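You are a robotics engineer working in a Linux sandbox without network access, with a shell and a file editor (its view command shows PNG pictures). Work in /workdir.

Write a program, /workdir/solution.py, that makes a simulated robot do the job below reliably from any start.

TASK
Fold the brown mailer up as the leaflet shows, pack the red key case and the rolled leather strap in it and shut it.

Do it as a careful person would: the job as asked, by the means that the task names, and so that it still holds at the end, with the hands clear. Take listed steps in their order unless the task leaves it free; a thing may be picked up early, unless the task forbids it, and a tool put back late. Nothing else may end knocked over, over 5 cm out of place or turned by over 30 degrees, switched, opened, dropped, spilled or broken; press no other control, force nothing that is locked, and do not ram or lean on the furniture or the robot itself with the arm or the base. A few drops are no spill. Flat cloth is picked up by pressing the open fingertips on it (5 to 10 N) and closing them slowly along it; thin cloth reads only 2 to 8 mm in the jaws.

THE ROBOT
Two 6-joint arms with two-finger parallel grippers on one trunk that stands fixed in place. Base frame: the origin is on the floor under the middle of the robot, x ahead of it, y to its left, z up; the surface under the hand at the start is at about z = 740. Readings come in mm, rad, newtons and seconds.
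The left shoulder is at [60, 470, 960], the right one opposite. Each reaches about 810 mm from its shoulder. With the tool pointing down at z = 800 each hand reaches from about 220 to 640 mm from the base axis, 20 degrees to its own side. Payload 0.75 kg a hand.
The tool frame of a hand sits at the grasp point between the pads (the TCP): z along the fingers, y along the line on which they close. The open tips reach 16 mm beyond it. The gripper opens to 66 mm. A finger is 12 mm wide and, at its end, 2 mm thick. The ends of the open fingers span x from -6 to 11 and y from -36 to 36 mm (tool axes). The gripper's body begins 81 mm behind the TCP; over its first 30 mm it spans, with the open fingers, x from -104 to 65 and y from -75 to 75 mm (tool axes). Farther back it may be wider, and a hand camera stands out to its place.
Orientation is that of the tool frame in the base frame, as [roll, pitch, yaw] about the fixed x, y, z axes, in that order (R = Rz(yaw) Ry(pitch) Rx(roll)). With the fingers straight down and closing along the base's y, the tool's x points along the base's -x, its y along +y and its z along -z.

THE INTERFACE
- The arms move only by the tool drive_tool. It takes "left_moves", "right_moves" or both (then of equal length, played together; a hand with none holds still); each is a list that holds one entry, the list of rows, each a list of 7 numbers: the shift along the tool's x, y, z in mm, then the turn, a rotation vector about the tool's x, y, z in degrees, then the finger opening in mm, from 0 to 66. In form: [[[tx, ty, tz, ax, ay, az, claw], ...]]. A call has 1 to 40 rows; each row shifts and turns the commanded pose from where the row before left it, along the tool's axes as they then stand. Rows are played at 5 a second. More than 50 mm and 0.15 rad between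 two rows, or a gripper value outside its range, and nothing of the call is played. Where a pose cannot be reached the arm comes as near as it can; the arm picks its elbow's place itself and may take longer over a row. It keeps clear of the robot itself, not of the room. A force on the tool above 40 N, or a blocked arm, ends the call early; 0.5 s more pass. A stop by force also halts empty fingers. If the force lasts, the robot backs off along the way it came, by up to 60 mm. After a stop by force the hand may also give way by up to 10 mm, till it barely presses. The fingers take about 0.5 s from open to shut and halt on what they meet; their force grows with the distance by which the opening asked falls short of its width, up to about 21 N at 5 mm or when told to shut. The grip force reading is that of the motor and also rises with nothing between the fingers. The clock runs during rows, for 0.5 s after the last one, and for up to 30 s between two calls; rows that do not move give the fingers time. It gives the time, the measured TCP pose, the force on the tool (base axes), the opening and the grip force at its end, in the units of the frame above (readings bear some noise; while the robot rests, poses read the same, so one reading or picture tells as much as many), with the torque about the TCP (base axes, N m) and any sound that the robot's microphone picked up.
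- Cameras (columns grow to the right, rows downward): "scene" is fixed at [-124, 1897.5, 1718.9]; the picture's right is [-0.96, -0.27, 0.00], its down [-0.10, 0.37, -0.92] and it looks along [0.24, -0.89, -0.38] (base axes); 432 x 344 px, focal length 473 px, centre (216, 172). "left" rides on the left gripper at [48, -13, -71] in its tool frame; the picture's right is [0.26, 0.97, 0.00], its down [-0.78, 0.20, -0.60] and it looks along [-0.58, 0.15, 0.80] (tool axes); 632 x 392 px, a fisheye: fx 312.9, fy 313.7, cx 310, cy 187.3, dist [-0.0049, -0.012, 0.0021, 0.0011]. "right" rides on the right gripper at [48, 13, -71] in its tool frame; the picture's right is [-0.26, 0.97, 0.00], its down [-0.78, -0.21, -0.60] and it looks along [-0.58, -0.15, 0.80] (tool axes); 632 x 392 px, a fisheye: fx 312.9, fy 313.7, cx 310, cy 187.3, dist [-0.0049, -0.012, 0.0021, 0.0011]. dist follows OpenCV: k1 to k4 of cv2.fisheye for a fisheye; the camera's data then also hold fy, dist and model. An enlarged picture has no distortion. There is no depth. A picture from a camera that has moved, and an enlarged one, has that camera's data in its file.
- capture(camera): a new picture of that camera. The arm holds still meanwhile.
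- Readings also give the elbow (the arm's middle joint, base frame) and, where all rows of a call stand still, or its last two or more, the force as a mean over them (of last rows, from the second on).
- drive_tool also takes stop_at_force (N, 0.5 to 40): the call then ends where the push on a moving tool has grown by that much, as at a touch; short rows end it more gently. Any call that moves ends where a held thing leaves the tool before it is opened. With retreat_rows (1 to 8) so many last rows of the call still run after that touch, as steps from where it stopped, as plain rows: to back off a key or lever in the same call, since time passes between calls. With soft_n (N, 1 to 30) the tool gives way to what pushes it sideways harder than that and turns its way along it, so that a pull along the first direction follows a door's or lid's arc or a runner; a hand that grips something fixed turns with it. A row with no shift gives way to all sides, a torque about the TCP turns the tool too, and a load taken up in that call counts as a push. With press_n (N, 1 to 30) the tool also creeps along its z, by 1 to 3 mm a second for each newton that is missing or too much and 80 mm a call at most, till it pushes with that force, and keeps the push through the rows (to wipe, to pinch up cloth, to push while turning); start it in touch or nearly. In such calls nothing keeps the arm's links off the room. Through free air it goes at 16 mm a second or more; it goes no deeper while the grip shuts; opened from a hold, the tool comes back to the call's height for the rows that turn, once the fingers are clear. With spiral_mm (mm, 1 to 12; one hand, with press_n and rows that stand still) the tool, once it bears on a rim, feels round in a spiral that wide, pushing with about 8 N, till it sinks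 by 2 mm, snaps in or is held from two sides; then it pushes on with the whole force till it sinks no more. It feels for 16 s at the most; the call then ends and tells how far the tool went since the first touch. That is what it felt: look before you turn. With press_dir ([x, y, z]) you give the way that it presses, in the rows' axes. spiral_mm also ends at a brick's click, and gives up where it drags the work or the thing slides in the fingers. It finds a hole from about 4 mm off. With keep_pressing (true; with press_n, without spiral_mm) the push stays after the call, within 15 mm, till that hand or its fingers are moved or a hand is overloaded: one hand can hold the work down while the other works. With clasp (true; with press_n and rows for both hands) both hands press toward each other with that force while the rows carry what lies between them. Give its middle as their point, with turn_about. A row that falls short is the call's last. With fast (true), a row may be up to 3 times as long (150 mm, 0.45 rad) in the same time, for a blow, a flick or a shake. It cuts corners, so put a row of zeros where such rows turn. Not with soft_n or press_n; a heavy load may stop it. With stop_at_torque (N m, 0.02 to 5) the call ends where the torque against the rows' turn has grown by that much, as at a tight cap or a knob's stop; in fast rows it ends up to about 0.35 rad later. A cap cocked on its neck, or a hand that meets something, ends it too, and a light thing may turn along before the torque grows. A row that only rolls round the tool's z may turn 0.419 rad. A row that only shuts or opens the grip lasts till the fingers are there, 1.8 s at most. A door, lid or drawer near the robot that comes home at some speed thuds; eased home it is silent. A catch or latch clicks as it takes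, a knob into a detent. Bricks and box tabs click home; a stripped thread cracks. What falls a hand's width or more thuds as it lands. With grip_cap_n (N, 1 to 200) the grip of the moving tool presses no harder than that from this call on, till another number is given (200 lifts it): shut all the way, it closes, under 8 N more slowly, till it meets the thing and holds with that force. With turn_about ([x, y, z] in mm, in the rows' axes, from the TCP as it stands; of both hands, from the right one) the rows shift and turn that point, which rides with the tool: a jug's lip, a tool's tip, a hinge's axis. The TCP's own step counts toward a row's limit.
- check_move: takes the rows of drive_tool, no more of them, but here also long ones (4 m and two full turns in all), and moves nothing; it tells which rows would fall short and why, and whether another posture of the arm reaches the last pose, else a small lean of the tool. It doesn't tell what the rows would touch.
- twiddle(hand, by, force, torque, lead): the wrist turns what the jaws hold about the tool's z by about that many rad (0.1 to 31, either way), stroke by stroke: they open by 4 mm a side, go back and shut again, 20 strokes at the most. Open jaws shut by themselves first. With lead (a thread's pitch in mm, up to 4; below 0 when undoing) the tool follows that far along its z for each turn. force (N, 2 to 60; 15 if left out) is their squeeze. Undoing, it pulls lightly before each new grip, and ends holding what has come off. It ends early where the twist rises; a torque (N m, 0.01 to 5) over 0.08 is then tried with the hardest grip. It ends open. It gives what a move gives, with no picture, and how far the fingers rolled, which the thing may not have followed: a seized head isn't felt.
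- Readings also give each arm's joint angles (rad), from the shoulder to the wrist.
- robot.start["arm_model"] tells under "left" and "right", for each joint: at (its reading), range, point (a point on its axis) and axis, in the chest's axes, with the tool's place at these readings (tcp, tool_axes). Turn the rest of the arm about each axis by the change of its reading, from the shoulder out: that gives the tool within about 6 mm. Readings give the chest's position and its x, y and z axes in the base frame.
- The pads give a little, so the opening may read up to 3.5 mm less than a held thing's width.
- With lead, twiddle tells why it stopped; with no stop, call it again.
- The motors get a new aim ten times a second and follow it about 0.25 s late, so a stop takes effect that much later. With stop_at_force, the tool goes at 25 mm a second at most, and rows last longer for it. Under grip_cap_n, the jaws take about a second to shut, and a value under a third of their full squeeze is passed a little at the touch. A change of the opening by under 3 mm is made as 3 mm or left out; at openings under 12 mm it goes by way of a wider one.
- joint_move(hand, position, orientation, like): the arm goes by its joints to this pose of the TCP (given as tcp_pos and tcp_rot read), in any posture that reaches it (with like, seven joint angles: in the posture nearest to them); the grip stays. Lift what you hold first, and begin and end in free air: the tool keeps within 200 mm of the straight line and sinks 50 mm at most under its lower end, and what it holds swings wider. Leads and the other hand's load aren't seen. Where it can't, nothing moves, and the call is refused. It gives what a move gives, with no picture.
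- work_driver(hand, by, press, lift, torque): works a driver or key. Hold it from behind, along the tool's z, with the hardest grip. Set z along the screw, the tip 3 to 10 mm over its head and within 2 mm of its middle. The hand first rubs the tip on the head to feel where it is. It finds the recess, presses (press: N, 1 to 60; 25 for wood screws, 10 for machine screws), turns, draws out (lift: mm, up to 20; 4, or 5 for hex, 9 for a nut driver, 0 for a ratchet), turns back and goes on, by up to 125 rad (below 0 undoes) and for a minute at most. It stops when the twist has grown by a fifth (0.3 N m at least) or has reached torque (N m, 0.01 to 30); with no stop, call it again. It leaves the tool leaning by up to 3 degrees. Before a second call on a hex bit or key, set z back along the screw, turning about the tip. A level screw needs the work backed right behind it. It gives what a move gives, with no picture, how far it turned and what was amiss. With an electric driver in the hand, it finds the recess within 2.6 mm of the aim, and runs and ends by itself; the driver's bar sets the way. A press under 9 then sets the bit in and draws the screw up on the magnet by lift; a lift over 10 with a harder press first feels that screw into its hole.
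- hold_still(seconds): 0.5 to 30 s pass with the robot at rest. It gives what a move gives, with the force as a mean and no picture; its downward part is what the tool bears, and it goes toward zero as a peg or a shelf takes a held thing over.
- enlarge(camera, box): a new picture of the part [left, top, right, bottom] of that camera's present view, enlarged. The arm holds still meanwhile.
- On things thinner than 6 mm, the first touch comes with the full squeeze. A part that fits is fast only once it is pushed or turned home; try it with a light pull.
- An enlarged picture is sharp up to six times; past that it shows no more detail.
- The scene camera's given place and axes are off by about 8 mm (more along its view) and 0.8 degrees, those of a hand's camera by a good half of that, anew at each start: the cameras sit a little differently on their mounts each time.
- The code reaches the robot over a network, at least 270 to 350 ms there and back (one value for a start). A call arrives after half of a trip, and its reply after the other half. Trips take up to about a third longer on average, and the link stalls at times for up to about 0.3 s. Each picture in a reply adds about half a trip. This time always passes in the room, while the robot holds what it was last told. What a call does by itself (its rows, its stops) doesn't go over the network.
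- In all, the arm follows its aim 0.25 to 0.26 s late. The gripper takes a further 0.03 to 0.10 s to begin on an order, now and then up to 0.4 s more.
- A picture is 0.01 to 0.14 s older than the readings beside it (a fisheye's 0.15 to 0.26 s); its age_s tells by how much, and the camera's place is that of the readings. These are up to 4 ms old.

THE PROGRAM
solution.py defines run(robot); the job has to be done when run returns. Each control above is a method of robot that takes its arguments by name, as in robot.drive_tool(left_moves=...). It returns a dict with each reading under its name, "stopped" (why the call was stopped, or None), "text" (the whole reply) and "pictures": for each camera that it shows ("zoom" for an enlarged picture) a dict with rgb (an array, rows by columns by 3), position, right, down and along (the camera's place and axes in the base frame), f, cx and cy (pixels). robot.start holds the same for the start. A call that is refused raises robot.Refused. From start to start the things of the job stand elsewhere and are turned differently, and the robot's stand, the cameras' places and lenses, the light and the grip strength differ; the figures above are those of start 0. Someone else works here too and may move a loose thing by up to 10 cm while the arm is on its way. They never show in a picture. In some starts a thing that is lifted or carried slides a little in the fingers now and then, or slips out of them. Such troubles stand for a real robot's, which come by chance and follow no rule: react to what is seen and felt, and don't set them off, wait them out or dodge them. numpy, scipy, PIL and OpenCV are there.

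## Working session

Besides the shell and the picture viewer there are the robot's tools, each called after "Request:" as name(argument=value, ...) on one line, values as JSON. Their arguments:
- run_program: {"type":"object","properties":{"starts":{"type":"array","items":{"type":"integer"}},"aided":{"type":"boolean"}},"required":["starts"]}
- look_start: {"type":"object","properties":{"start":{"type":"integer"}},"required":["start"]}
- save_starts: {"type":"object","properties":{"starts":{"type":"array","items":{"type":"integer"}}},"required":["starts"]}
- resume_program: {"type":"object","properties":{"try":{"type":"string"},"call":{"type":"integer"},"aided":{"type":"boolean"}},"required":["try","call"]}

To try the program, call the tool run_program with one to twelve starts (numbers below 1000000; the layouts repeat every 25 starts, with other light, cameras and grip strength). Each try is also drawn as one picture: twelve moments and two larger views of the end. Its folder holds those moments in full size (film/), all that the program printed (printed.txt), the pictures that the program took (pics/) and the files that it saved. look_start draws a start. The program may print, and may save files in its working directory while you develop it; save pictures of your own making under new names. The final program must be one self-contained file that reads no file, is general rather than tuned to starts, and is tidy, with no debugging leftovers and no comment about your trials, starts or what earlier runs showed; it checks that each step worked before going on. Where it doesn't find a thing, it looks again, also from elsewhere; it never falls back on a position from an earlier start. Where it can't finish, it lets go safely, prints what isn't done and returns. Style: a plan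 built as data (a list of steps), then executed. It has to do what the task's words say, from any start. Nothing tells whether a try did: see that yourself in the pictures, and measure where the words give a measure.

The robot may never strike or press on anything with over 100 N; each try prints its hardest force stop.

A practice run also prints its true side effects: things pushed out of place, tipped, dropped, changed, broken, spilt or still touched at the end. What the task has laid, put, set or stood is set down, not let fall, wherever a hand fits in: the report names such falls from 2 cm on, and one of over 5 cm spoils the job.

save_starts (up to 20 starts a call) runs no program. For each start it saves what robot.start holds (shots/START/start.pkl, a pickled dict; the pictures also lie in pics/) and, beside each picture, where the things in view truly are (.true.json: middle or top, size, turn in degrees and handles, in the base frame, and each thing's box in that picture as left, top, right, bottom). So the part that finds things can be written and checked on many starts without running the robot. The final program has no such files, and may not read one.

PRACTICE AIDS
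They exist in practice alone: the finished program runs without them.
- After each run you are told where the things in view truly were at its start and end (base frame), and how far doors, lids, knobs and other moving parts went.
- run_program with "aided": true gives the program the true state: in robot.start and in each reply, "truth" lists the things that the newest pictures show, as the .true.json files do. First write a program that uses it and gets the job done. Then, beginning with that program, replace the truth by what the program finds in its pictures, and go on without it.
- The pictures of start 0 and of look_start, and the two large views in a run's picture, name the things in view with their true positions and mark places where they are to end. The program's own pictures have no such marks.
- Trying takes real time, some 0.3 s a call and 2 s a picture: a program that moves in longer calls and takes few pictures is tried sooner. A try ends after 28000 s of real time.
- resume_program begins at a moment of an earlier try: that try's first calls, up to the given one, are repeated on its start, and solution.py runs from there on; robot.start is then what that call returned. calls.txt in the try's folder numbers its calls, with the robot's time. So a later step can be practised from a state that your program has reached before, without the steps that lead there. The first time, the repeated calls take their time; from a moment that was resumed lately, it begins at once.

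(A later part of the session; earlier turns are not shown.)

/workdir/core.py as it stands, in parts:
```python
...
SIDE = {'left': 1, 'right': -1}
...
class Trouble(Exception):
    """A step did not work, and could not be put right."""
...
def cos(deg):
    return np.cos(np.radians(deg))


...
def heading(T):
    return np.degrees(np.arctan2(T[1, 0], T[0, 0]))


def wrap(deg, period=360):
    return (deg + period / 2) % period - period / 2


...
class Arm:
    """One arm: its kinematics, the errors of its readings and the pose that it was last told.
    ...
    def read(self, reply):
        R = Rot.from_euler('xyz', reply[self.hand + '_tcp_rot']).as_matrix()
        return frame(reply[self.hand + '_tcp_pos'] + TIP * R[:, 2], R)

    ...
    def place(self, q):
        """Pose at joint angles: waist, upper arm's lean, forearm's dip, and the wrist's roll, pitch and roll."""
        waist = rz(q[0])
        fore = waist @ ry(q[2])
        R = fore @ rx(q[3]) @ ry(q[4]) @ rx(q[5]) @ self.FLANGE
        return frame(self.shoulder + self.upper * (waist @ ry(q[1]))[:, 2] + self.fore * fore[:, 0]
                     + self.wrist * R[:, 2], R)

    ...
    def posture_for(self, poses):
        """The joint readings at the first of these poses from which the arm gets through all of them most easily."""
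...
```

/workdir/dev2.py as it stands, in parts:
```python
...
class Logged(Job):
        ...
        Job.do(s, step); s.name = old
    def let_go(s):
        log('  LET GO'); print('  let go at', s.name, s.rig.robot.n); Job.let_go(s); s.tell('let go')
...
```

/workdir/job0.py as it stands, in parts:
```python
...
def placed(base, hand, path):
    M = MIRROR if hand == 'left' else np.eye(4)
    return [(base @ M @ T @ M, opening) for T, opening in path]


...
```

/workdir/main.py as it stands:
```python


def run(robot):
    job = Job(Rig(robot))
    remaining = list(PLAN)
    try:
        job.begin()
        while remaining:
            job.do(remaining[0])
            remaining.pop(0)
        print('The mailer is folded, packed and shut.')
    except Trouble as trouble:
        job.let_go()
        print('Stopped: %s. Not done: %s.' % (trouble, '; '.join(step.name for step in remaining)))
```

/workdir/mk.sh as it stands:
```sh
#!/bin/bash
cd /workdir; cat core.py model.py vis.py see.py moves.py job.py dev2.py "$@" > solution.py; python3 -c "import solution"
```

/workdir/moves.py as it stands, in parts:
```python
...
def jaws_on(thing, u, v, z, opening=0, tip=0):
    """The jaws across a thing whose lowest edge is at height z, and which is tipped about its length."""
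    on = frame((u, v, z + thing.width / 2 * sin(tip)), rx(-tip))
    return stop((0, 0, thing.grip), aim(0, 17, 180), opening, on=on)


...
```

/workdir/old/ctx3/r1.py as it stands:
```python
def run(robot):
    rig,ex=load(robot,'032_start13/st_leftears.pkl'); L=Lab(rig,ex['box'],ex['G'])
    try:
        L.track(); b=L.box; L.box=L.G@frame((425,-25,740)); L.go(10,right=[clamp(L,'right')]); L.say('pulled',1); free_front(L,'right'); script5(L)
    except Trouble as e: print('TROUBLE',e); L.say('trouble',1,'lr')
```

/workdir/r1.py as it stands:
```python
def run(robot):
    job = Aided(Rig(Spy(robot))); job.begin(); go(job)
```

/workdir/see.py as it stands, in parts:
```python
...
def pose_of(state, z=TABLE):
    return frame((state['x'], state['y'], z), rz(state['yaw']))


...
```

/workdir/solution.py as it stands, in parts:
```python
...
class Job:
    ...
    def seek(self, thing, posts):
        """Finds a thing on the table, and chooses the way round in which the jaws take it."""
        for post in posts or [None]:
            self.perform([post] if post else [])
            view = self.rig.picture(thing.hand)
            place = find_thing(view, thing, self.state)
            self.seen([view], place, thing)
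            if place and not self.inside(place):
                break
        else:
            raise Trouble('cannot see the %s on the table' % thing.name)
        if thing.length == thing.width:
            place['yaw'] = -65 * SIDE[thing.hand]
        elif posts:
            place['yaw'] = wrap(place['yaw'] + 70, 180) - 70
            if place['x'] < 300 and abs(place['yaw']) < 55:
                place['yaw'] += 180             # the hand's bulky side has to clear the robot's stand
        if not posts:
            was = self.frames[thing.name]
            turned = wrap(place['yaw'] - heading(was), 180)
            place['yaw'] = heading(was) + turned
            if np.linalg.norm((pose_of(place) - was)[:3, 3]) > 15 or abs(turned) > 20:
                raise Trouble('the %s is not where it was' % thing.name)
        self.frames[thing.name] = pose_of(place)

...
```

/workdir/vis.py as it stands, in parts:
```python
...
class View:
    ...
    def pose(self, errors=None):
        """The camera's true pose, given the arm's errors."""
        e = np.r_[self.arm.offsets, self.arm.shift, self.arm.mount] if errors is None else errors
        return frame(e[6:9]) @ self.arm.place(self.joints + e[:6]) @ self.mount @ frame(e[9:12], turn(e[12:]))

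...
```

```bash
cd /workdir && python3 - <<'EOF'
s=open('job.py').read()
a=s.index("        if thing.length == thing.width:"); b=s.index("    def let_go")
s=s[:a]+'''        symmetry = 45 if thing.length == thing.width else 180
        if posts:
            ways = [pose_of({**place, 'yaw': place['yaw'] + more}) for more in range(0, 360, symmetry)]
            self.frames[thing.name] = max(ways, key=lambda pose: self.ease(thing, pose))
            return
        was = self.frames[thing.name]
        turned = wrap(place['yaw'] - heading(was), 180) if symmetry == 180 else 0
        now = pose_of({**place, 'yaw': heading(was) + turned})
        if np.linalg.norm((now - was)[:3, 3]) > 15 or abs(turned) > 15:
            raise Trouble('the %s is not where it was' % thing.name)
        self.frames[thing.name] = now

    def ease(self, thing, pose):
        """How well a way of taking a thing suits the arm's joints and keeps the hand off the mailer and the stand."""
        arm = self.rig.arms[thing.hand]
        margin = Arm.margin(arm.posture_for([T for T, _ in placed(pose, thing.hand, [jaws_on(thing, 0, 0, 0)])]))
        cramped = pose[0, 3] < 300 and pose[0, 0] > 0.55
        return min(margin, 15) / 5 + cos(heading(pose) + 45 * SIDE[thing.hand]) - 5 * cramped

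'''+s[b:]
s=s.replace('"""Finds a thing on the table, and chooses the way round in which the jaws take it."""','"""Finds a thing on the table and chooses the way round in which to take it, or makes sure of it."""')
open('job.py','w').write(s)
EOF
./mk.sh r1.py
```

```text
(no output)
```

Request:
run_program(starts=[33,34,35,36,37,39], aided=true)

```text
start 33: the program ran to its end; ended at 1036 s after 457 calls; force stops 0; side effects: none; picture: runs/064_start33/film.png
truly, at the start (base frame, mm): brown mailer middle [350.0, -108.0, 741.0], turned -115.0 degrees; red key case middle [378.0, -420.0, 748.0], turned -112.0 degrees; brown mailer inside top [354.0, -110.0, 743.0], turned -115.0 degrees; rolled leather strap middle [370.0, 283.0, 751.0], turned -90.0 degrees; brown mailer right back ear middle [381.0, -242.0, 741.0], turned to 0.0 degrees (shut 90.0, open 0.0); brown mailer right outer wall middle [300.0, -217.0, 741.0], turned to -0.0 degrees (shut 90.0, open 0.0); brown mailer right wall top middle [285.0, -249.0, 741.0], turned to 0.0 degrees (shut 90.0, open 0.0); brown mailer right inner wall middle [271.0, -280.0, 741.0], turned to 0.0 degrees (shut 90.0, open 0.0); brown mailer back wall middle [428.0, -144.0, 741.0], turned to -0.0 degrees (shut 90.0, open 0.0); brown mailer right lid wing middle [462.0, -271.0, 741.0], turned to 0.0 degrees (shut 90.0, open 0.0); brown mailer right front ear middle [228.0, -172.0, 741.0], turned to -0.0 degrees (shut 90.0, open 0.0); brown mailer left front ear middle [319.0, 26.0, 741.0], turned to -0.0 degrees (shut 90.0, open 0.0); brown mailer lid middle [504.0, -180.0, 741.0], turned to -0.0 degrees (shut 90.0, open 0.0); brown mailer front wall middle [273.0, -73.0, 741.0], turned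 to 0.0 degrees (shut 90.0, open 0.0); brown mailer left outer wall middle [400.0, 0.0, 741.0], turned to -0.0 degrees (shut 90.0, open 0.0); brown mailer left wall top middle [415.0, 32.0, 741.0], turned to 0.0 degrees (shut 90.0, open 0.0)
truly, at the end (base frame, mm): brown mailer right wall top middle [379.0, -98.0, 804.0], turned to 92.9 degrees (shut 90.0, open 0.0); brown mailer left wall top middle [384.0, 73.0, 804.0], turned to 92.0 degrees (shut 90.0, open 0.0); brown mailer right outer wall middle [379.0, -101.0, 773.0], turned to 89.6 degrees (shut 90.0, open 0.0); brown mailer right lid wing middle [379.0, -88.0, 781.0], turned to 92.3 degrees (shut 90.0, open 0.0); brown mailer left outer wall middle [385.0, 76.0, 773.0], turned to 89.6 degrees (shut 90.0, open 0.0); brown mailer left lid wing middle [385.0, 65.0, 781.0], turned to 89.3 degrees (shut 90.0, open 0.0); brown mailer right inner wall middle [379.0, -94.0, 773.0], turned to 86.4 degrees (shut 90.0, open 0.0); brown mailer left inner wall middle [384.0, 69.0, 773.0], turned to 87.4 degrees (shut 90.0, open 0.0); brown mailer tuck flap middle [330.0, -11.0, 776.0], turned to 90.3 degrees (shut 90.0, open 0.0); brown mailer front wall middle [327.0, -11.0, 773.0], turned to 89.3 degrees (shut 90.0, open 0.0); brown mailer lid middle [382.0, -12.0, 804.0], turned to 89.4 degrees (shut 90.0, open 0.0)
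truly, parts that move: brown mailer right back ear turns from 90 (shut) to 0 (open) degrees: 0 at the start, -37.4 to 172 on the way, 89.5 at the end; brown mailer right outer wall turns from 90 (shut) to 0 (open) degrees: -0 at the start, -0.1 to 90.5 on the way, 89.6 at the end; brown mailer right wall top turns from 90 (shut) to 0 (open) degrees: 0 at the start, 0 to 99.2 on the way, 92.9 at the end; brown mailer right inner wall turns from 90 (shut) to 0 (open) degrees: 0 at the start, 0 to 108.1 on the way, 86.4 at the end; brown mailer back wall turns from 90 (shut) to 0 (open) degrees: -0 at the start, -0 to 149.7 on the way, 91.1 at the end; brown mailer right lid wing turns from 90 (shut) to 0 (open) degrees: 0 at the start, -0.4 to 172 on the way, 92.3 at the end; brown mailer right front ear turns from 90 (shut) to 0 (open) degrees: -0 at the start, -36.9 to 172 on the way, 89.5 at the end; brown mailer left front ear turns from 90 (shut) to 0 (open) degrees: -0 at the start, -37.6 to 172 on the way, 89.5 at the end
  after s17 {'flap': 120}
all done 1035

start 34: the program ran to its end; ended at 978 s after 434 calls; force stops 0; side effects: none; picture: runs/064_start34/film.png
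truly, at the start (base frame, mm): brown mailer middle [342.0, -122.0, 741.0], turned -81.0 degrees; red key case middle [401.0, -435.0, 748.0], turned 165.0 degrees; brown mailer inside top [346.0, -122.0, 743.0], turned -81.0 degrees; rolled leather strap middle [370.0, 283.0, 751.0], turned -90.0 degrees; brown mailer left outer wall middle [322.0, -4.0, 741.0], turned to -0.0 degrees (shut 90.0, open 0.0); brown mailer left wall top middle [317.0, 30.0, 741.0], turned to 0.0 degrees (shut 90.0, open 0.0); brown mailer left back ear middle [407.0, -2.0, 741.0], turned to 0.0 degrees (shut 90.0, open 0.0); brown mailer left inner wall middle [311.0, 64.0, 741.0], turned to 0.0 degrees (shut 90.0, open 0.0); brown mailer left front ear middle [241.0, -29.0, 741.0], turned to -0.0 degrees (shut 90.0, open 0.0); brown mailer right inner wall middle [372.0, -309.0, 741.0], turned to 0.0 degrees (shut 90.0, open 0.0); brown mailer left lid wing middle [493.0, 4.0, 741.0], turned to 0.0 degrees (shut 90.0, open 0.0); brown mailer right wall top middle [367.0, -275.0, 741.0], turned to 0.0 degrees (shut 90.0, open 0.0); brown mailer back wall middle [426.0, -109.0, 741.0], turned to -0.0 degrees (shut 90.0, open 0.0); brown mailer right outer wall middle [361.0, -241.0, 741.0], turned to -0.0 degrees (shut 90.0, open 0.0); brown mailer right back ear middle [442.0, -216.0, 741.0], turned to 0.0 degrees (shut 90.0, open 0.0); brown mailer front wall middle [258.0, -136.0, 741.0], turned to 0.0 degrees (shut 90.0, open 0.0)
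truly, at the end (base frame, mm): brown mailer middle [394.0, -14.0, 741.0], turned -83.0 degrees; red key case middle [406.0, -49.0, 751.0], turned -173.0 degrees; brown mailer inside top [398.0, -13.0, 743.0], turned -83.0 degrees; rolled leather strap middle [393.0, 22.0, 754.0], turned -15.0 degrees; brown mailer left lid wing middle [382.0, 61.0, 819.0], turned to 92.4 degrees (shut 90.0, open 0.0); brown mailer left wall top middle [384.0, 71.0, 805.0], turned to 83.0 degrees (shut 90.0, open 0.0); brown mailer right lid wing middle [400.0, -90.0, 819.0], turned to 91.9 degrees (shut 90.0, open 0.0); brown mailer tuck flap middle [337.0, -21.0, 865.0], turned to 48.2 degrees (shut 90.0, open 0.0); brown mailer right wall top middle [404.0, -98.0, 804.0], turned to 92.8 degrees (shut 90.0, open 0.0); brown mailer left outer wall middle [383.0, 74.0, 773.0], turned to 89.6 degrees (shut 90.0, open 0.0); brown mailer left inner wall middle [384.0, 67.0, 774.0], turned to 96.3 degrees (shut 90.0, open 0.0); brown mailer right outer wall middle [404.0, -102.0, 773.0], turned to 89.6 degrees (shut 90.0, open 0.0); brown mailer right inner wall middle [403.0, -95.0, 773.0], turned to 86.6 degrees (shut 90.0, open 0.0); brown mailer lid middle [405.0, -13.0, 837.0], turned to 50.4 degrees (shut 90.0, open 0.0); brown mailer front wall middle [340.0, -20.0, 773.0], turned to 90.7 degrees (shut 90.0, open 0.0); brown mailer back wall middle [447.0, -8.0, 773.0], turned to 91.2 degrees (shut 90.0, open 0.0)
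truly, parts that move: brown mailer left outer wall turns from 90 (shut) to 0 (open) degrees: -0 at the start, -0 to 90.5 on the way, 89.6 at the end; brown mailer left wall top turns from 90 (shut) to 0 (open) degrees: 0 at the start, 0 to 84.3 on the way, 83 at the end; brown mailer left back ear turns from 90 (shut) to 0 (open) degrees: 0 at the start, -36.9 to 172 on the way, 89.5 at the end; brown mailer left inner wall turns from 90 (shut) to 0 (open) degrees: 0 at the start, 0 to 111.6 on the way, 96.3 at the end; brown mailer left front ear turns from 90 (shut) to 0 (open) degrees: -0 at the start, -36.9 to 172 on the way, 89.5 at the end; brown mailer right inner wall turns from 90 (shut) to 0 (open) degrees: 0 at the start, 0 to 109.7 on the way, 86.6 at the end; brown mailer left lid wing turns from 90 (shut) to 0 (open) degrees: 0 at the start, -13.7 to 172 on the way, 92.4 at the end; brown mailer right wall top turns from 90 (shut) to 0 (open) degrees: 0 at the start, 0 to 99.1 on the way, 92.8 at the end
  after s17 {'lid': 52, 'flap': 44}
shut the lid: the right hand cannot reach [437. -17. 969.], joints [ 46.  64. -16.  12.  99. 117.]
  let go at s17 428
  after s17 {'lid': 52, 'flap': 45}
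shut the lid: the right hand cannot reach [438. -18. 969.], joints [ 46.  64. -16.  12.  99. 117.]
  let go at s17 431
  after s17 {'lid': 52, 'flap': 44}
  let go at s17 434
GAVE UP at 17 cannot shut the lid

start 35: the program ran to its end; ended at 1192 s after 512 calls; force stops 0; side effects: none; picture: runs/064_start35/film.png
truly, at the start (base frame, mm): brown mailer middle [361.0, -119.0, 741.0], turned -89.0 degrees; red key case middle [360.0, -434.0, 748.0], turned -155.0 degrees; brown mailer inside top [365.0, -119.0, 743.0], turned -89.0 degrees; rolled leather strap middle [370.0, 283.0, 751.0], turned -90.0 degrees; brown mailer left outer wall middle [360.0, 1.0, 741.0], turned to -0.0 degrees (shut 90.0, open 0.0); brown mailer left wall top middle [360.0, 35.0, 741.0], turned to 0.0 degrees (shut 90.0, open 0.0); brown mailer left inner wall middle [359.0, 70.0, 741.0], turned to 0.0 degrees (shut 90.0, open 0.0); brown mailer left front ear middle [276.0, -12.0, 741.0], turned to -0.0 degrees (shut 90.0, open 0.0); brown mailer left back ear middle [444.0, -10.0, 741.0], turned to 0.0 degrees (shut 90.0, open 0.0); brown mailer front wall middle [276.0, -120.0, 741.0], turned to 0.0 degrees (shut 90.0, open 0.0); brown mailer back wall middle [447.0, -119.0, 741.0], turned to -0.0 degrees (shut 90.0, open 0.0); brown mailer left lid wing middle [530.0, -17.0, 741.0], turned to 0.0 degrees (shut 90.0, open 0.0); brown mailer right inner wall middle [363.0, -308.0, 741.0], turned to 0.0 degrees (shut 90.0, open 0.0); brown mailer right wall top middle [363.0, -274.0, 741.0], turned to 0.0 degrees (shut 90.0, open 0.0); brown mailer right outer wall middle [363.0, -239.0, 741.0], turned to -0.0 degrees (shut 90.0, open 0.0); brown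 mailer right back ear middle [447.0, -227.0, 741.0], turned to 0.0 degrees (shut 90.0, open 0.0)
truly, at the end (base frame, mm): brown mailer right wall top middle [382.0, -106.0, 804.0], turned to 93.0 degrees (shut 90.0, open 0.0); brown mailer left wall top middle [377.0, 64.0, 804.0], turned to 92.4 degrees (shut 90.0, open 0.0); brown mailer right outer wall middle [382.0, -110.0, 773.0], turned to 89.6 degrees (shut 90.0, open 0.0); brown mailer left outer wall middle [377.0, 67.0, 773.0], turned to 89.6 degrees (shut 90.0, open 0.0); brown mailer right lid wing middle [383.0, -97.0, 780.0], turned to 93.2 degrees (shut 90.0, open 0.0); brown mailer left lid wing middle [379.0, 55.0, 780.0], turned to 93.3 degrees (shut 90.0, open 0.0); brown mailer right inner wall middle [382.0, -102.0, 773.0], turned to 86.3 degrees (shut 90.0, open 0.0); brown mailer left inner wall middle [377.0, 60.0, 773.0], turned to 86.9 degrees (shut 90.0, open 0.0); brown mailer front wall middle [325.0, -23.0, 773.0], turned to 89.3 degrees (shut 90.0, open 0.0); brown mailer lid middle [380.0, -21.0, 803.0], turned to 90.9 degrees (shut 90.0, open 0.0); brown mailer back wall middle [433.0, -20.0, 773.0], turned to 91.1 degrees (shut 90.0, open 0.0)
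truly, parts that move: brown mailer left outer wall turns from 90 (shut) to 0 (open) degrees: -0 at the start, -0 to 90.5 on the way, 89.6 at the end; brown mailer left wall top turns from 90 (shut) to 0 (open) degrees: 0 at the start, 0 to 94.3 on the way, 92.4 at the end; brown mailer left inner wall turns from 90 (shut) to 0 (open) degrees: 0 at the start, 0 to 110.4 on the way, 86.9 at the end; brown mailer left front ear turns from 90 (shut) to 0 (open) degrees: -0 at the start, -37.4 to 172 on the way, 89.5 at the end; brown mailer left back ear turns from 90 (shut) to 0 (open) degrees: 0 at the start, -36.4 to 172 on the way, 89.5 at the end; brown mailer front wall turns from 90 (shut) to 0 (open) degrees: 0 at the start, 0 to 149.9 on the way, 89.3 at the end; brown mailer back wall turns from 90 (shut) to 0 (open) degrees: -0 at the start, -0 to 149.6 on the way, 91.1 at the end; brown mailer left lid wing turns from 90 (shut) to 0 (open) degrees: 0 at the start, -13.2 to 172 on the way, 93.3 at the end
fold in the right ears: the right jaws read 43.5 mm
  let go at s6 158
  after s6 {'right back ear': 70, 'right front ear': -1}
roll the right side over its ears: the right jaws read 18.2 mm
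  let go at s10 316
  after s10 {'right outer': 56, 'right top': 0}
pack the leather strap: the leather strap is not where it was
  let go at s13 400
  after s13 {'leather strap': 0}
all done 1191

start 36: the program ran to its end; ended at 1108 s after 470 calls; force stops 1, the hardest at 40 N; side effects: none; picture: runs/064_start36/film.png
truly, at the start (base frame, mm): brown mailer middle [332.0, -81.0, 741.0], turned -86.0 degrees; red key case middle [400.0, -377.0, 748.0], turned -122.0 degrees; brown mailer inside top [336.0, -81.0, 743.0], turned -86.0 degrees; rolled leather strap middle [370.0, 283.0, 751.0], turned -90.0 degrees; brown mailer left inner wall middle [320.0, 108.0, 741.0], turned to 0.0 degrees (shut 90.0, open 0.0); brown mailer left wall top middle [322.0, 74.0, 741.0], turned to 0.0 degrees (shut 90.0, open 0.0); brown mailer left outer wall middle [324.0, 39.0, 741.0], turned to -0.0 degrees (shut 90.0, open 0.0); brown mailer left back ear middle [409.0, 33.0, 741.0], turned to 0.0 degrees (shut 90.0, open 0.0); brown mailer left front ear middle [241.0, 22.0, 741.0], turned to -0.0 degrees (shut 90.0, open 0.0); brown mailer right inner wall middle [344.0, -270.0, 741.0], turned to 0.0 degrees (shut 90.0, open 0.0); brown mailer left lid wing middle [495.0, 30.0, 741.0], turned to 0.0 degrees (shut 90.0, open 0.0); brown mailer right wall top middle [341.0, -236.0, 741.0], turned to 0.0 degrees (shut 90.0, open 0.0); brown mailer right back ear middle [423.0, -184.0, 741.0], turned to 0.0 degrees (shut 90.0, open 0.0); brown mailer back wall middle [417.0, -76.0, 741.0], turned to -0.0 degrees (shut 90.0, open 0.0); brown mailer right outer wall middle [339.0, -201.0, 741.0], turned to -0.0 degrees (shut 90.0, open 0.0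); brown mailer right lid wing middle [507.0, -170.0, 741.0], turned to 0.0 degrees (shut 90.0, open 0.0)
truly, at the end (base frame, mm): brown mailer left wall top middle [372.0, 67.0, 805.0], turned to 86.3 degrees (shut 90.0, open 0.0); brown mailer right wall top middle [380.0, -104.0, 804.0], turned to 93.0 degrees (shut 90.0, open 0.0); brown mailer left outer wall middle [372.0, 70.0, 773.0], turned to 89.6 degrees (shut 90.0, open 0.0); brown mailer right outer wall middle [380.0, -107.0, 773.0], turned to 89.6 degrees (shut 90.0, open 0.0); brown mailer left inner wall middle [373.0, 63.0, 774.0], turned to 93.1 degrees (shut 90.0, open 0.0); brown mailer right lid wing middle [381.0, -94.0, 779.0], turned to 93.2 degrees (shut 90.0, open 0.0); brown mailer left lid wing middle [374.0, 57.0, 779.0], turned to 93.2 degrees (shut 90.0, open 0.0); brown mailer right inner wall middle [380.0, -100.0, 773.0], turned to 86.4 degrees (shut 90.0, open 0.0); brown mailer lid middle [377.0, -19.0, 802.0], turned to 91.5 degrees (shut 90.0, open 0.0); brown mailer front wall middle [322.0, -21.0, 773.0], turned to 89.3 degrees (shut 90.0, open 0.0); brown mailer back wall middle [430.0, -16.0, 773.0], turned to 91.1 degrees (shut 90.0, open 0.0)
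truly, parts that move: brown mailer left inner wall turns from 90 (shut) to 0 (open) degrees: 0 at the start, 0 to 110.3 on the way, 93.1 at the end; brown mailer left wall top turns from 90 (shut) to 0 (open) degrees: 0 at the start, 0 to 87.4 on the way, 86.3 at the end; brown mailer left outer wall turns from 90 (shut) to 0 (open) degrees: -0 at the start, -0 to 90.5 on the way, 89.6 at the end; brown mailer left back ear turns from 90 (shut) to 0 (open) degrees: 0 at the start, -36.7 to 172 on the way, 89.5 at the end; brown mailer left front ear turns from 90 (shut) to 0 (open) degrees: -0 at the start, -36.6 to 172 on the way, 89.5 at the end; brown mailer right inner wall turns from 90 (shut) to 0 (open) degrees: 0 at the start, 0 to 108.9 on the way, 86.4 at the end; brown mailer left lid wing turns from 90 (shut) to 0 (open) degrees: 0 at the start, -10.5 to 172 on the way, 93.2 at the end; brown mailer right wall top turns from 90 (shut) to 0 (open) degrees: 0 at the start, 0 to 99.1 on the way, 93 at the end
roll the right side over its ears: the arm was stopped: stopped in row 2 (right hand): the force on the tool passed its limit at 40 N (the readings are from after the stop); the commanded pose is now the measured one
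  let go at s10 305
  after s17 {'flap': 120}
all done 1107

start 37: the program ran to its end; ended at 1022 s after 457 calls; force stops 0; side effects: none; picture: runs/064_start37/film.png
truly, at the start (base frame, mm): brown mailer middle [353.0, -110.0, 741.0], turned -100.0 degrees; red key case middle [354.0, -414.0, 748.0], turned 54.0 degrees; brown mailer inside top [357.0, -111.0, 743.0], turned -100.0 degrees; rolled leather strap middle [370.0, 283.0, 751.0], turned -90.0 degrees; brown mailer left wall top middle [379.0, 42.0, 741.0], turned to 0.0 degrees (shut 90.0, open 0.0); brown mailer left inner wall middle [385.0, 76.0, 741.0], turned to 0.0 degrees (shut 90.0, open 0.0); brown mailer left outer wall middle [373.0, 8.0, 741.0], turned to -0.0 degrees (shut 90.0, open 0.0); brown mailer left front ear middle [289.0, 11.0, 741.0], turned to -0.0 degrees (shut 90.0, open 0.0); brown mailer left back ear middle [454.0, -17.0, 741.0], turned to 0.0 degrees (shut 90.0, open 0.0); brown mailer front wall middle [269.0, -96.0, 741.0], turned to 0.0 degrees (shut 90.0, open 0.0); brown mailer right inner wall middle [320.0, -297.0, 741.0], turned to 0.0 degrees (shut 90.0, open 0.0); brown mailer right wall top middle [326.0, -263.0, 741.0], turned to 0.0 degrees (shut 90.0, open 0.0); brown mailer right outer wall middle [332.0, -228.0, 741.0], turned to -0.0 degrees (shut 90.0, open 0.0); brown mailer back wall middle [437.0, -125.0, 741.0], turned to -0.0 degrees (shut 90.0, open 0.0); brown mailer right back ear middle [417.0, -232.0, 741.0], turned to 0.0 degrees (shut 90.0, open 0.0); brown mailer left lid wing middle [537.0, -41.0, 741.0], turned to 0.0 degrees (shut 90.0, open 0.0)
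truly, at the end (base frame, mm): brown mailer middle [386.0, -5.0, 741.0], turned -85.0 degrees; red key case middle [392.0, -43.0, 751.0], turned 3.0 degrees; brown mailer inside top [390.0, -5.0, 743.0], turned -85.0 degrees; rolled leather strap middle [390.0, 33.0, 754.0], turned -25.0 degrees; brown mailer left lid wing middle [377.0, 70.0, 821.0], turned to 92.7 degrees (shut 90.0, open 0.0); brown mailer right lid wing middle [390.0, -81.0, 821.0], turned to 92.7 degrees (shut 90.0, open 0.0); brown mailer left wall top middle [379.0, 80.0, 804.0], turned to 92.3 degrees (shut 90.0, open 0.0); brown mailer right wall top middle [393.0, -90.0, 804.0], turned to 92.9 degrees (shut 90.0, open 0.0); brown mailer tuck flap middle [332.0, -10.0, 866.0], turned to 53.3 degrees (shut 90.0, open 0.0); brown mailer left outer wall middle [378.0, 83.0, 773.0], turned to 89.6 degrees (shut 90.0, open 0.0); brown mailer left inner wall middle [379.0, 76.0, 773.0], turned to 87.1 degrees (shut 90.0, open 0.0); brown mailer right outer wall middle [394.0, -93.0, 773.0], turned to 89.6 degrees (shut 90.0, open 0.0); brown mailer right inner wall middle [393.0, -86.0, 773.0], turned to 86.5 degrees (shut 90.0, open 0.0); brown mailer lid middle [399.0, -4.0, 839.0], turned to 48.3 degrees (shut 90.0, open 0.0); brown mailer front wall middle [332.0, -10.0, 773.0], turned to 90.0 degrees (shut 90.0, open 0.0); brown mailer back wall middle [439.0, -1.0, 773.0], turned to 91.2 degrees (shut 90.0, open 0.0)
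truly, parts that move: brown mailer left wall top turns from 90 (shut) to 0 (open) degrees: 0 at the start, 0 to 94.2 on the way, 92.3 at the end; brown mailer left inner wall turns from 90 (shut) to 0 (open) degrees: 0 at the start, 0 to 111.5 on the way, 87.1 at the end; brown mailer left outer wall turns from 90 (shut) to 0 (open) degrees: -0 at the start, -0 to 90.6 on the way, 89.6 at the end; brown mailer left front ear turns from 90 (shut) to 0 (open) degrees: -0 at the start, -37 to 172 on the way, 89.5 at the end; brown mailer left back ear turns from 90 (shut) to 0 (open) degrees: 0 at the start, -37.2 to 172 on the way, 89.5 at the end; brown mailer front wall turns from 90 (shut) to 0 (open) degrees: 0 at the start, 0 to 149.8 on the way, 90 at the end; brown mailer right inner wall turns from 90 (shut) to 0 (open) degrees: 0 at the start, 0 to 109.6 on the way, 86.5 at the end; brown mailer right wall top turns from 90 (shut) to 0 (open) degrees: 0 at the start, 0 to 99.3 on the way, 92.9 at the end
  after s17 {'lid': 49, 'flap': 50}
shut the lid: the right hand cannot reach [435.  -1. 977.], joints [ 46.  64. -17.  15.  97. 125.]
  let go at s17 451
  after s17 {'lid': 49, 'flap': 50}
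shut the lid: the right hand cannot reach [429.  -9. 976.], joints [ 46.  61. -14.  16.  95. 119.]
  let go at s17 454
  after s17 {'lid': 49, 'flap': 49}
  let go at s17 457
GAVE UP at 17 cannot shut the lid

start 39: the program ran to its end; ended at 1056 s after 439 calls; force stops 0; side effects: none; picture: runs/064_start39/film.png
truly, at the start (base frame, mm): brown mailer middle [331.0, -92.0, 741.0], turned -82.0 degrees; red key case middle [398.0, -393.0, 748.0], turned 59.0 degrees; brown mailer inside top [335.0, -91.0, 743.0], turned -82.0 degrees; rolled leather strap middle [370.0, 283.0, 751.0], turned -90.0 degrees; brown mailer right wall top middle [354.0, -245.0, 741.0], turned to 0.0 degrees (shut 90.0, open 0.0); brown mailer right outer wall middle [349.0, -210.0, 741.0], turned to -0.0 degrees (shut 90.0, open 0.0); brown mailer left wall top middle [309.0, 62.0, 741.0], turned to 0.0 degrees (shut 90.0, open 0.0); brown mailer right inner wall middle [359.0, -279.0, 741.0], turned to 0.0 degrees (shut 90.0, open 0.0); brown mailer left outer wall middle [314.0, 27.0, 741.0], turned to -0.0 degrees (shut 90.0, open 0.0); brown mailer left inner wall middle [304.0, 96.0, 741.0], turned to 0.0 degrees (shut 90.0, open 0.0); brown mailer left back ear middle [399.0, 28.0, 741.0], turned to 0.0 degrees (shut 90.0, open 0.0); brown mailer right front ear middle [264.0, -211.0, 741.0], turned to -0.0 degrees (shut 90.0, open 0.0); brown mailer right back ear middle [430.0, -187.0, 741.0], turned to 0.0 degrees (shut 90.0, open 0.0); brown mailer left front ear middle [232.0, 4.0, 741.0], turned to -0.0 degrees (shut 90.0, open 0.0); brown mailer left lid wing middle [485.0, 32.0, 741.0], turned to 0.0 degrees (shut 90.0, open 0.0); brown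 mailer back wall middle [416.0, -79.0, 741.0], turned to -0.0 degrees (shut 90.0, open 0.0)
truly, at the end (base frame, mm): brown mailer middle [389.0, -16.0, 741.0], turned -81.0 degrees; red key case middle [393.0, -55.0, 751.0], turned 8.0 degrees; brown mailer inside top [393.0, -15.0, 743.0], turned -81.0 degrees; rolled leather strap middle [383.0, 18.0, 754.0], turned -27.0 degrees; brown mailer left lid wing middle [373.0, 59.0, 818.0], turned to 92.6 degrees (shut 90.0, open 0.0); brown mailer left wall top middle [375.0, 68.0, 805.0], turned to 85.8 degrees (shut 90.0, open 0.0); brown mailer right lid wing middle [398.0, -91.0, 818.0], turned to 92.7 degrees (shut 90.0, open 0.0); brown mailer tuck flap middle [332.0, -25.0, 860.0], turned to 53.6 degrees (shut 90.0, open 0.0); brown mailer right wall top middle [403.0, -100.0, 804.0], turned to 92.7 degrees (shut 90.0, open 0.0); brown mailer left outer wall middle [374.0, 72.0, 773.0], turned to 89.6 degrees (shut 90.0, open 0.0); brown mailer left inner wall middle [375.0, 65.0, 774.0], turned to 93.5 degrees (shut 90.0, open 0.0); brown mailer right outer wall middle [403.0, -103.0, 773.0], turned to 89.6 degrees (shut 90.0, open 0.0); brown mailer right inner wall middle [402.0, -96.0, 773.0], turned to 86.6 degrees (shut 90.0, open 0.0); brown mailer lid middle [400.0, -14.0, 836.0], turned to 51.4 degrees (shut 90.0, open 0.0); brown mailer front wall middle [336.0, -24.0, 773.0], turned to 90.8 degrees (shut 90.0, open 0.0); brown mailer back wall middle [441.0, -7.0, 773.0], turned to 91.2 degrees (shut 90.0, open 0.0)
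truly, parts that move: brown mailer right wall top turns from 90 (shut) to 0 (open) degrees: 0 at the start, 0 to 99.2 on the way, 92.7 at the end; brown mailer right outer wall turns from 90 (shut) to 0 (open) degrees: -0 at the start, -0 to 90.5 on the way, 89.6 at the end; brown mailer left wall top turns from 90 (shut) to 0 (open) degrees: 0 at the start, 0 to 87.2 on the way, 85.8 at the end; brown mailer right inner wall turns from 90 (shut) to 0 (open) degrees: 0 at the start, 0 to 110.3 on the way, 86.6 at the end; brown mailer left outer wall turns from 90 (shut) to 0 (open) degrees: -0 at the start, -0 to 90.5 on the way, 89.6 at the end; brown mailer left inner wall turns from 90 (shut) to 0 (open) degrees: 0 at the start, 0 to 111.3 on the way, 93.5 at the end; brown mailer left back ear turns from 90 (shut) to 0 (open) degrees: 0 at the start, -36.7 to 172 on the way, 89.5 at the end; brown mailer right front ear turns from 90 (shut) to 0 (open) degrees: -0 at the start, -37.6 to 172 on the way, 89.5 at the end
  after s17 {'lid': 49, 'flap': 56}
  after s17 {'lid': 53, 'flap': 50}
shut the lid: the right hand cannot reach [433. -22. 969.], joints [ 46.  64. -16.  13. 101. 117.]
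  let go at s17 436
  after s17 {'lid': 53, 'flap': 50}
  let go at s17 439
GAVE UP at 17 cannot shut the lid
```

```bash
cd /workdir; ls; wc -l core.py model.py vis.py see.py moves.py job.py main.py dev2.py
```

```text
cfg.py
core.py
dev.py
dev2.py
ds.py
job.py
job0.py
k1.py
k2.py
k3.py
k4.py
k5.py
k6.py
kin.py
l1.py
l2.py
lg.sh
loc.py
main.py
mk.sh
model.py
mont.py
moves.py
old
pics
r1.py
r2.py
runs
see.py
see0.py
shots
solution.py
start0
t_j.py
tt.py
tv.py
v1.py
vis.py
x1.py
  359 core.py
   66 model.py
  224 vis.py
  152 see.py
  320 moves.py
  220 job.py
   14 main.py
  119 dev2.py
 1474 total
```

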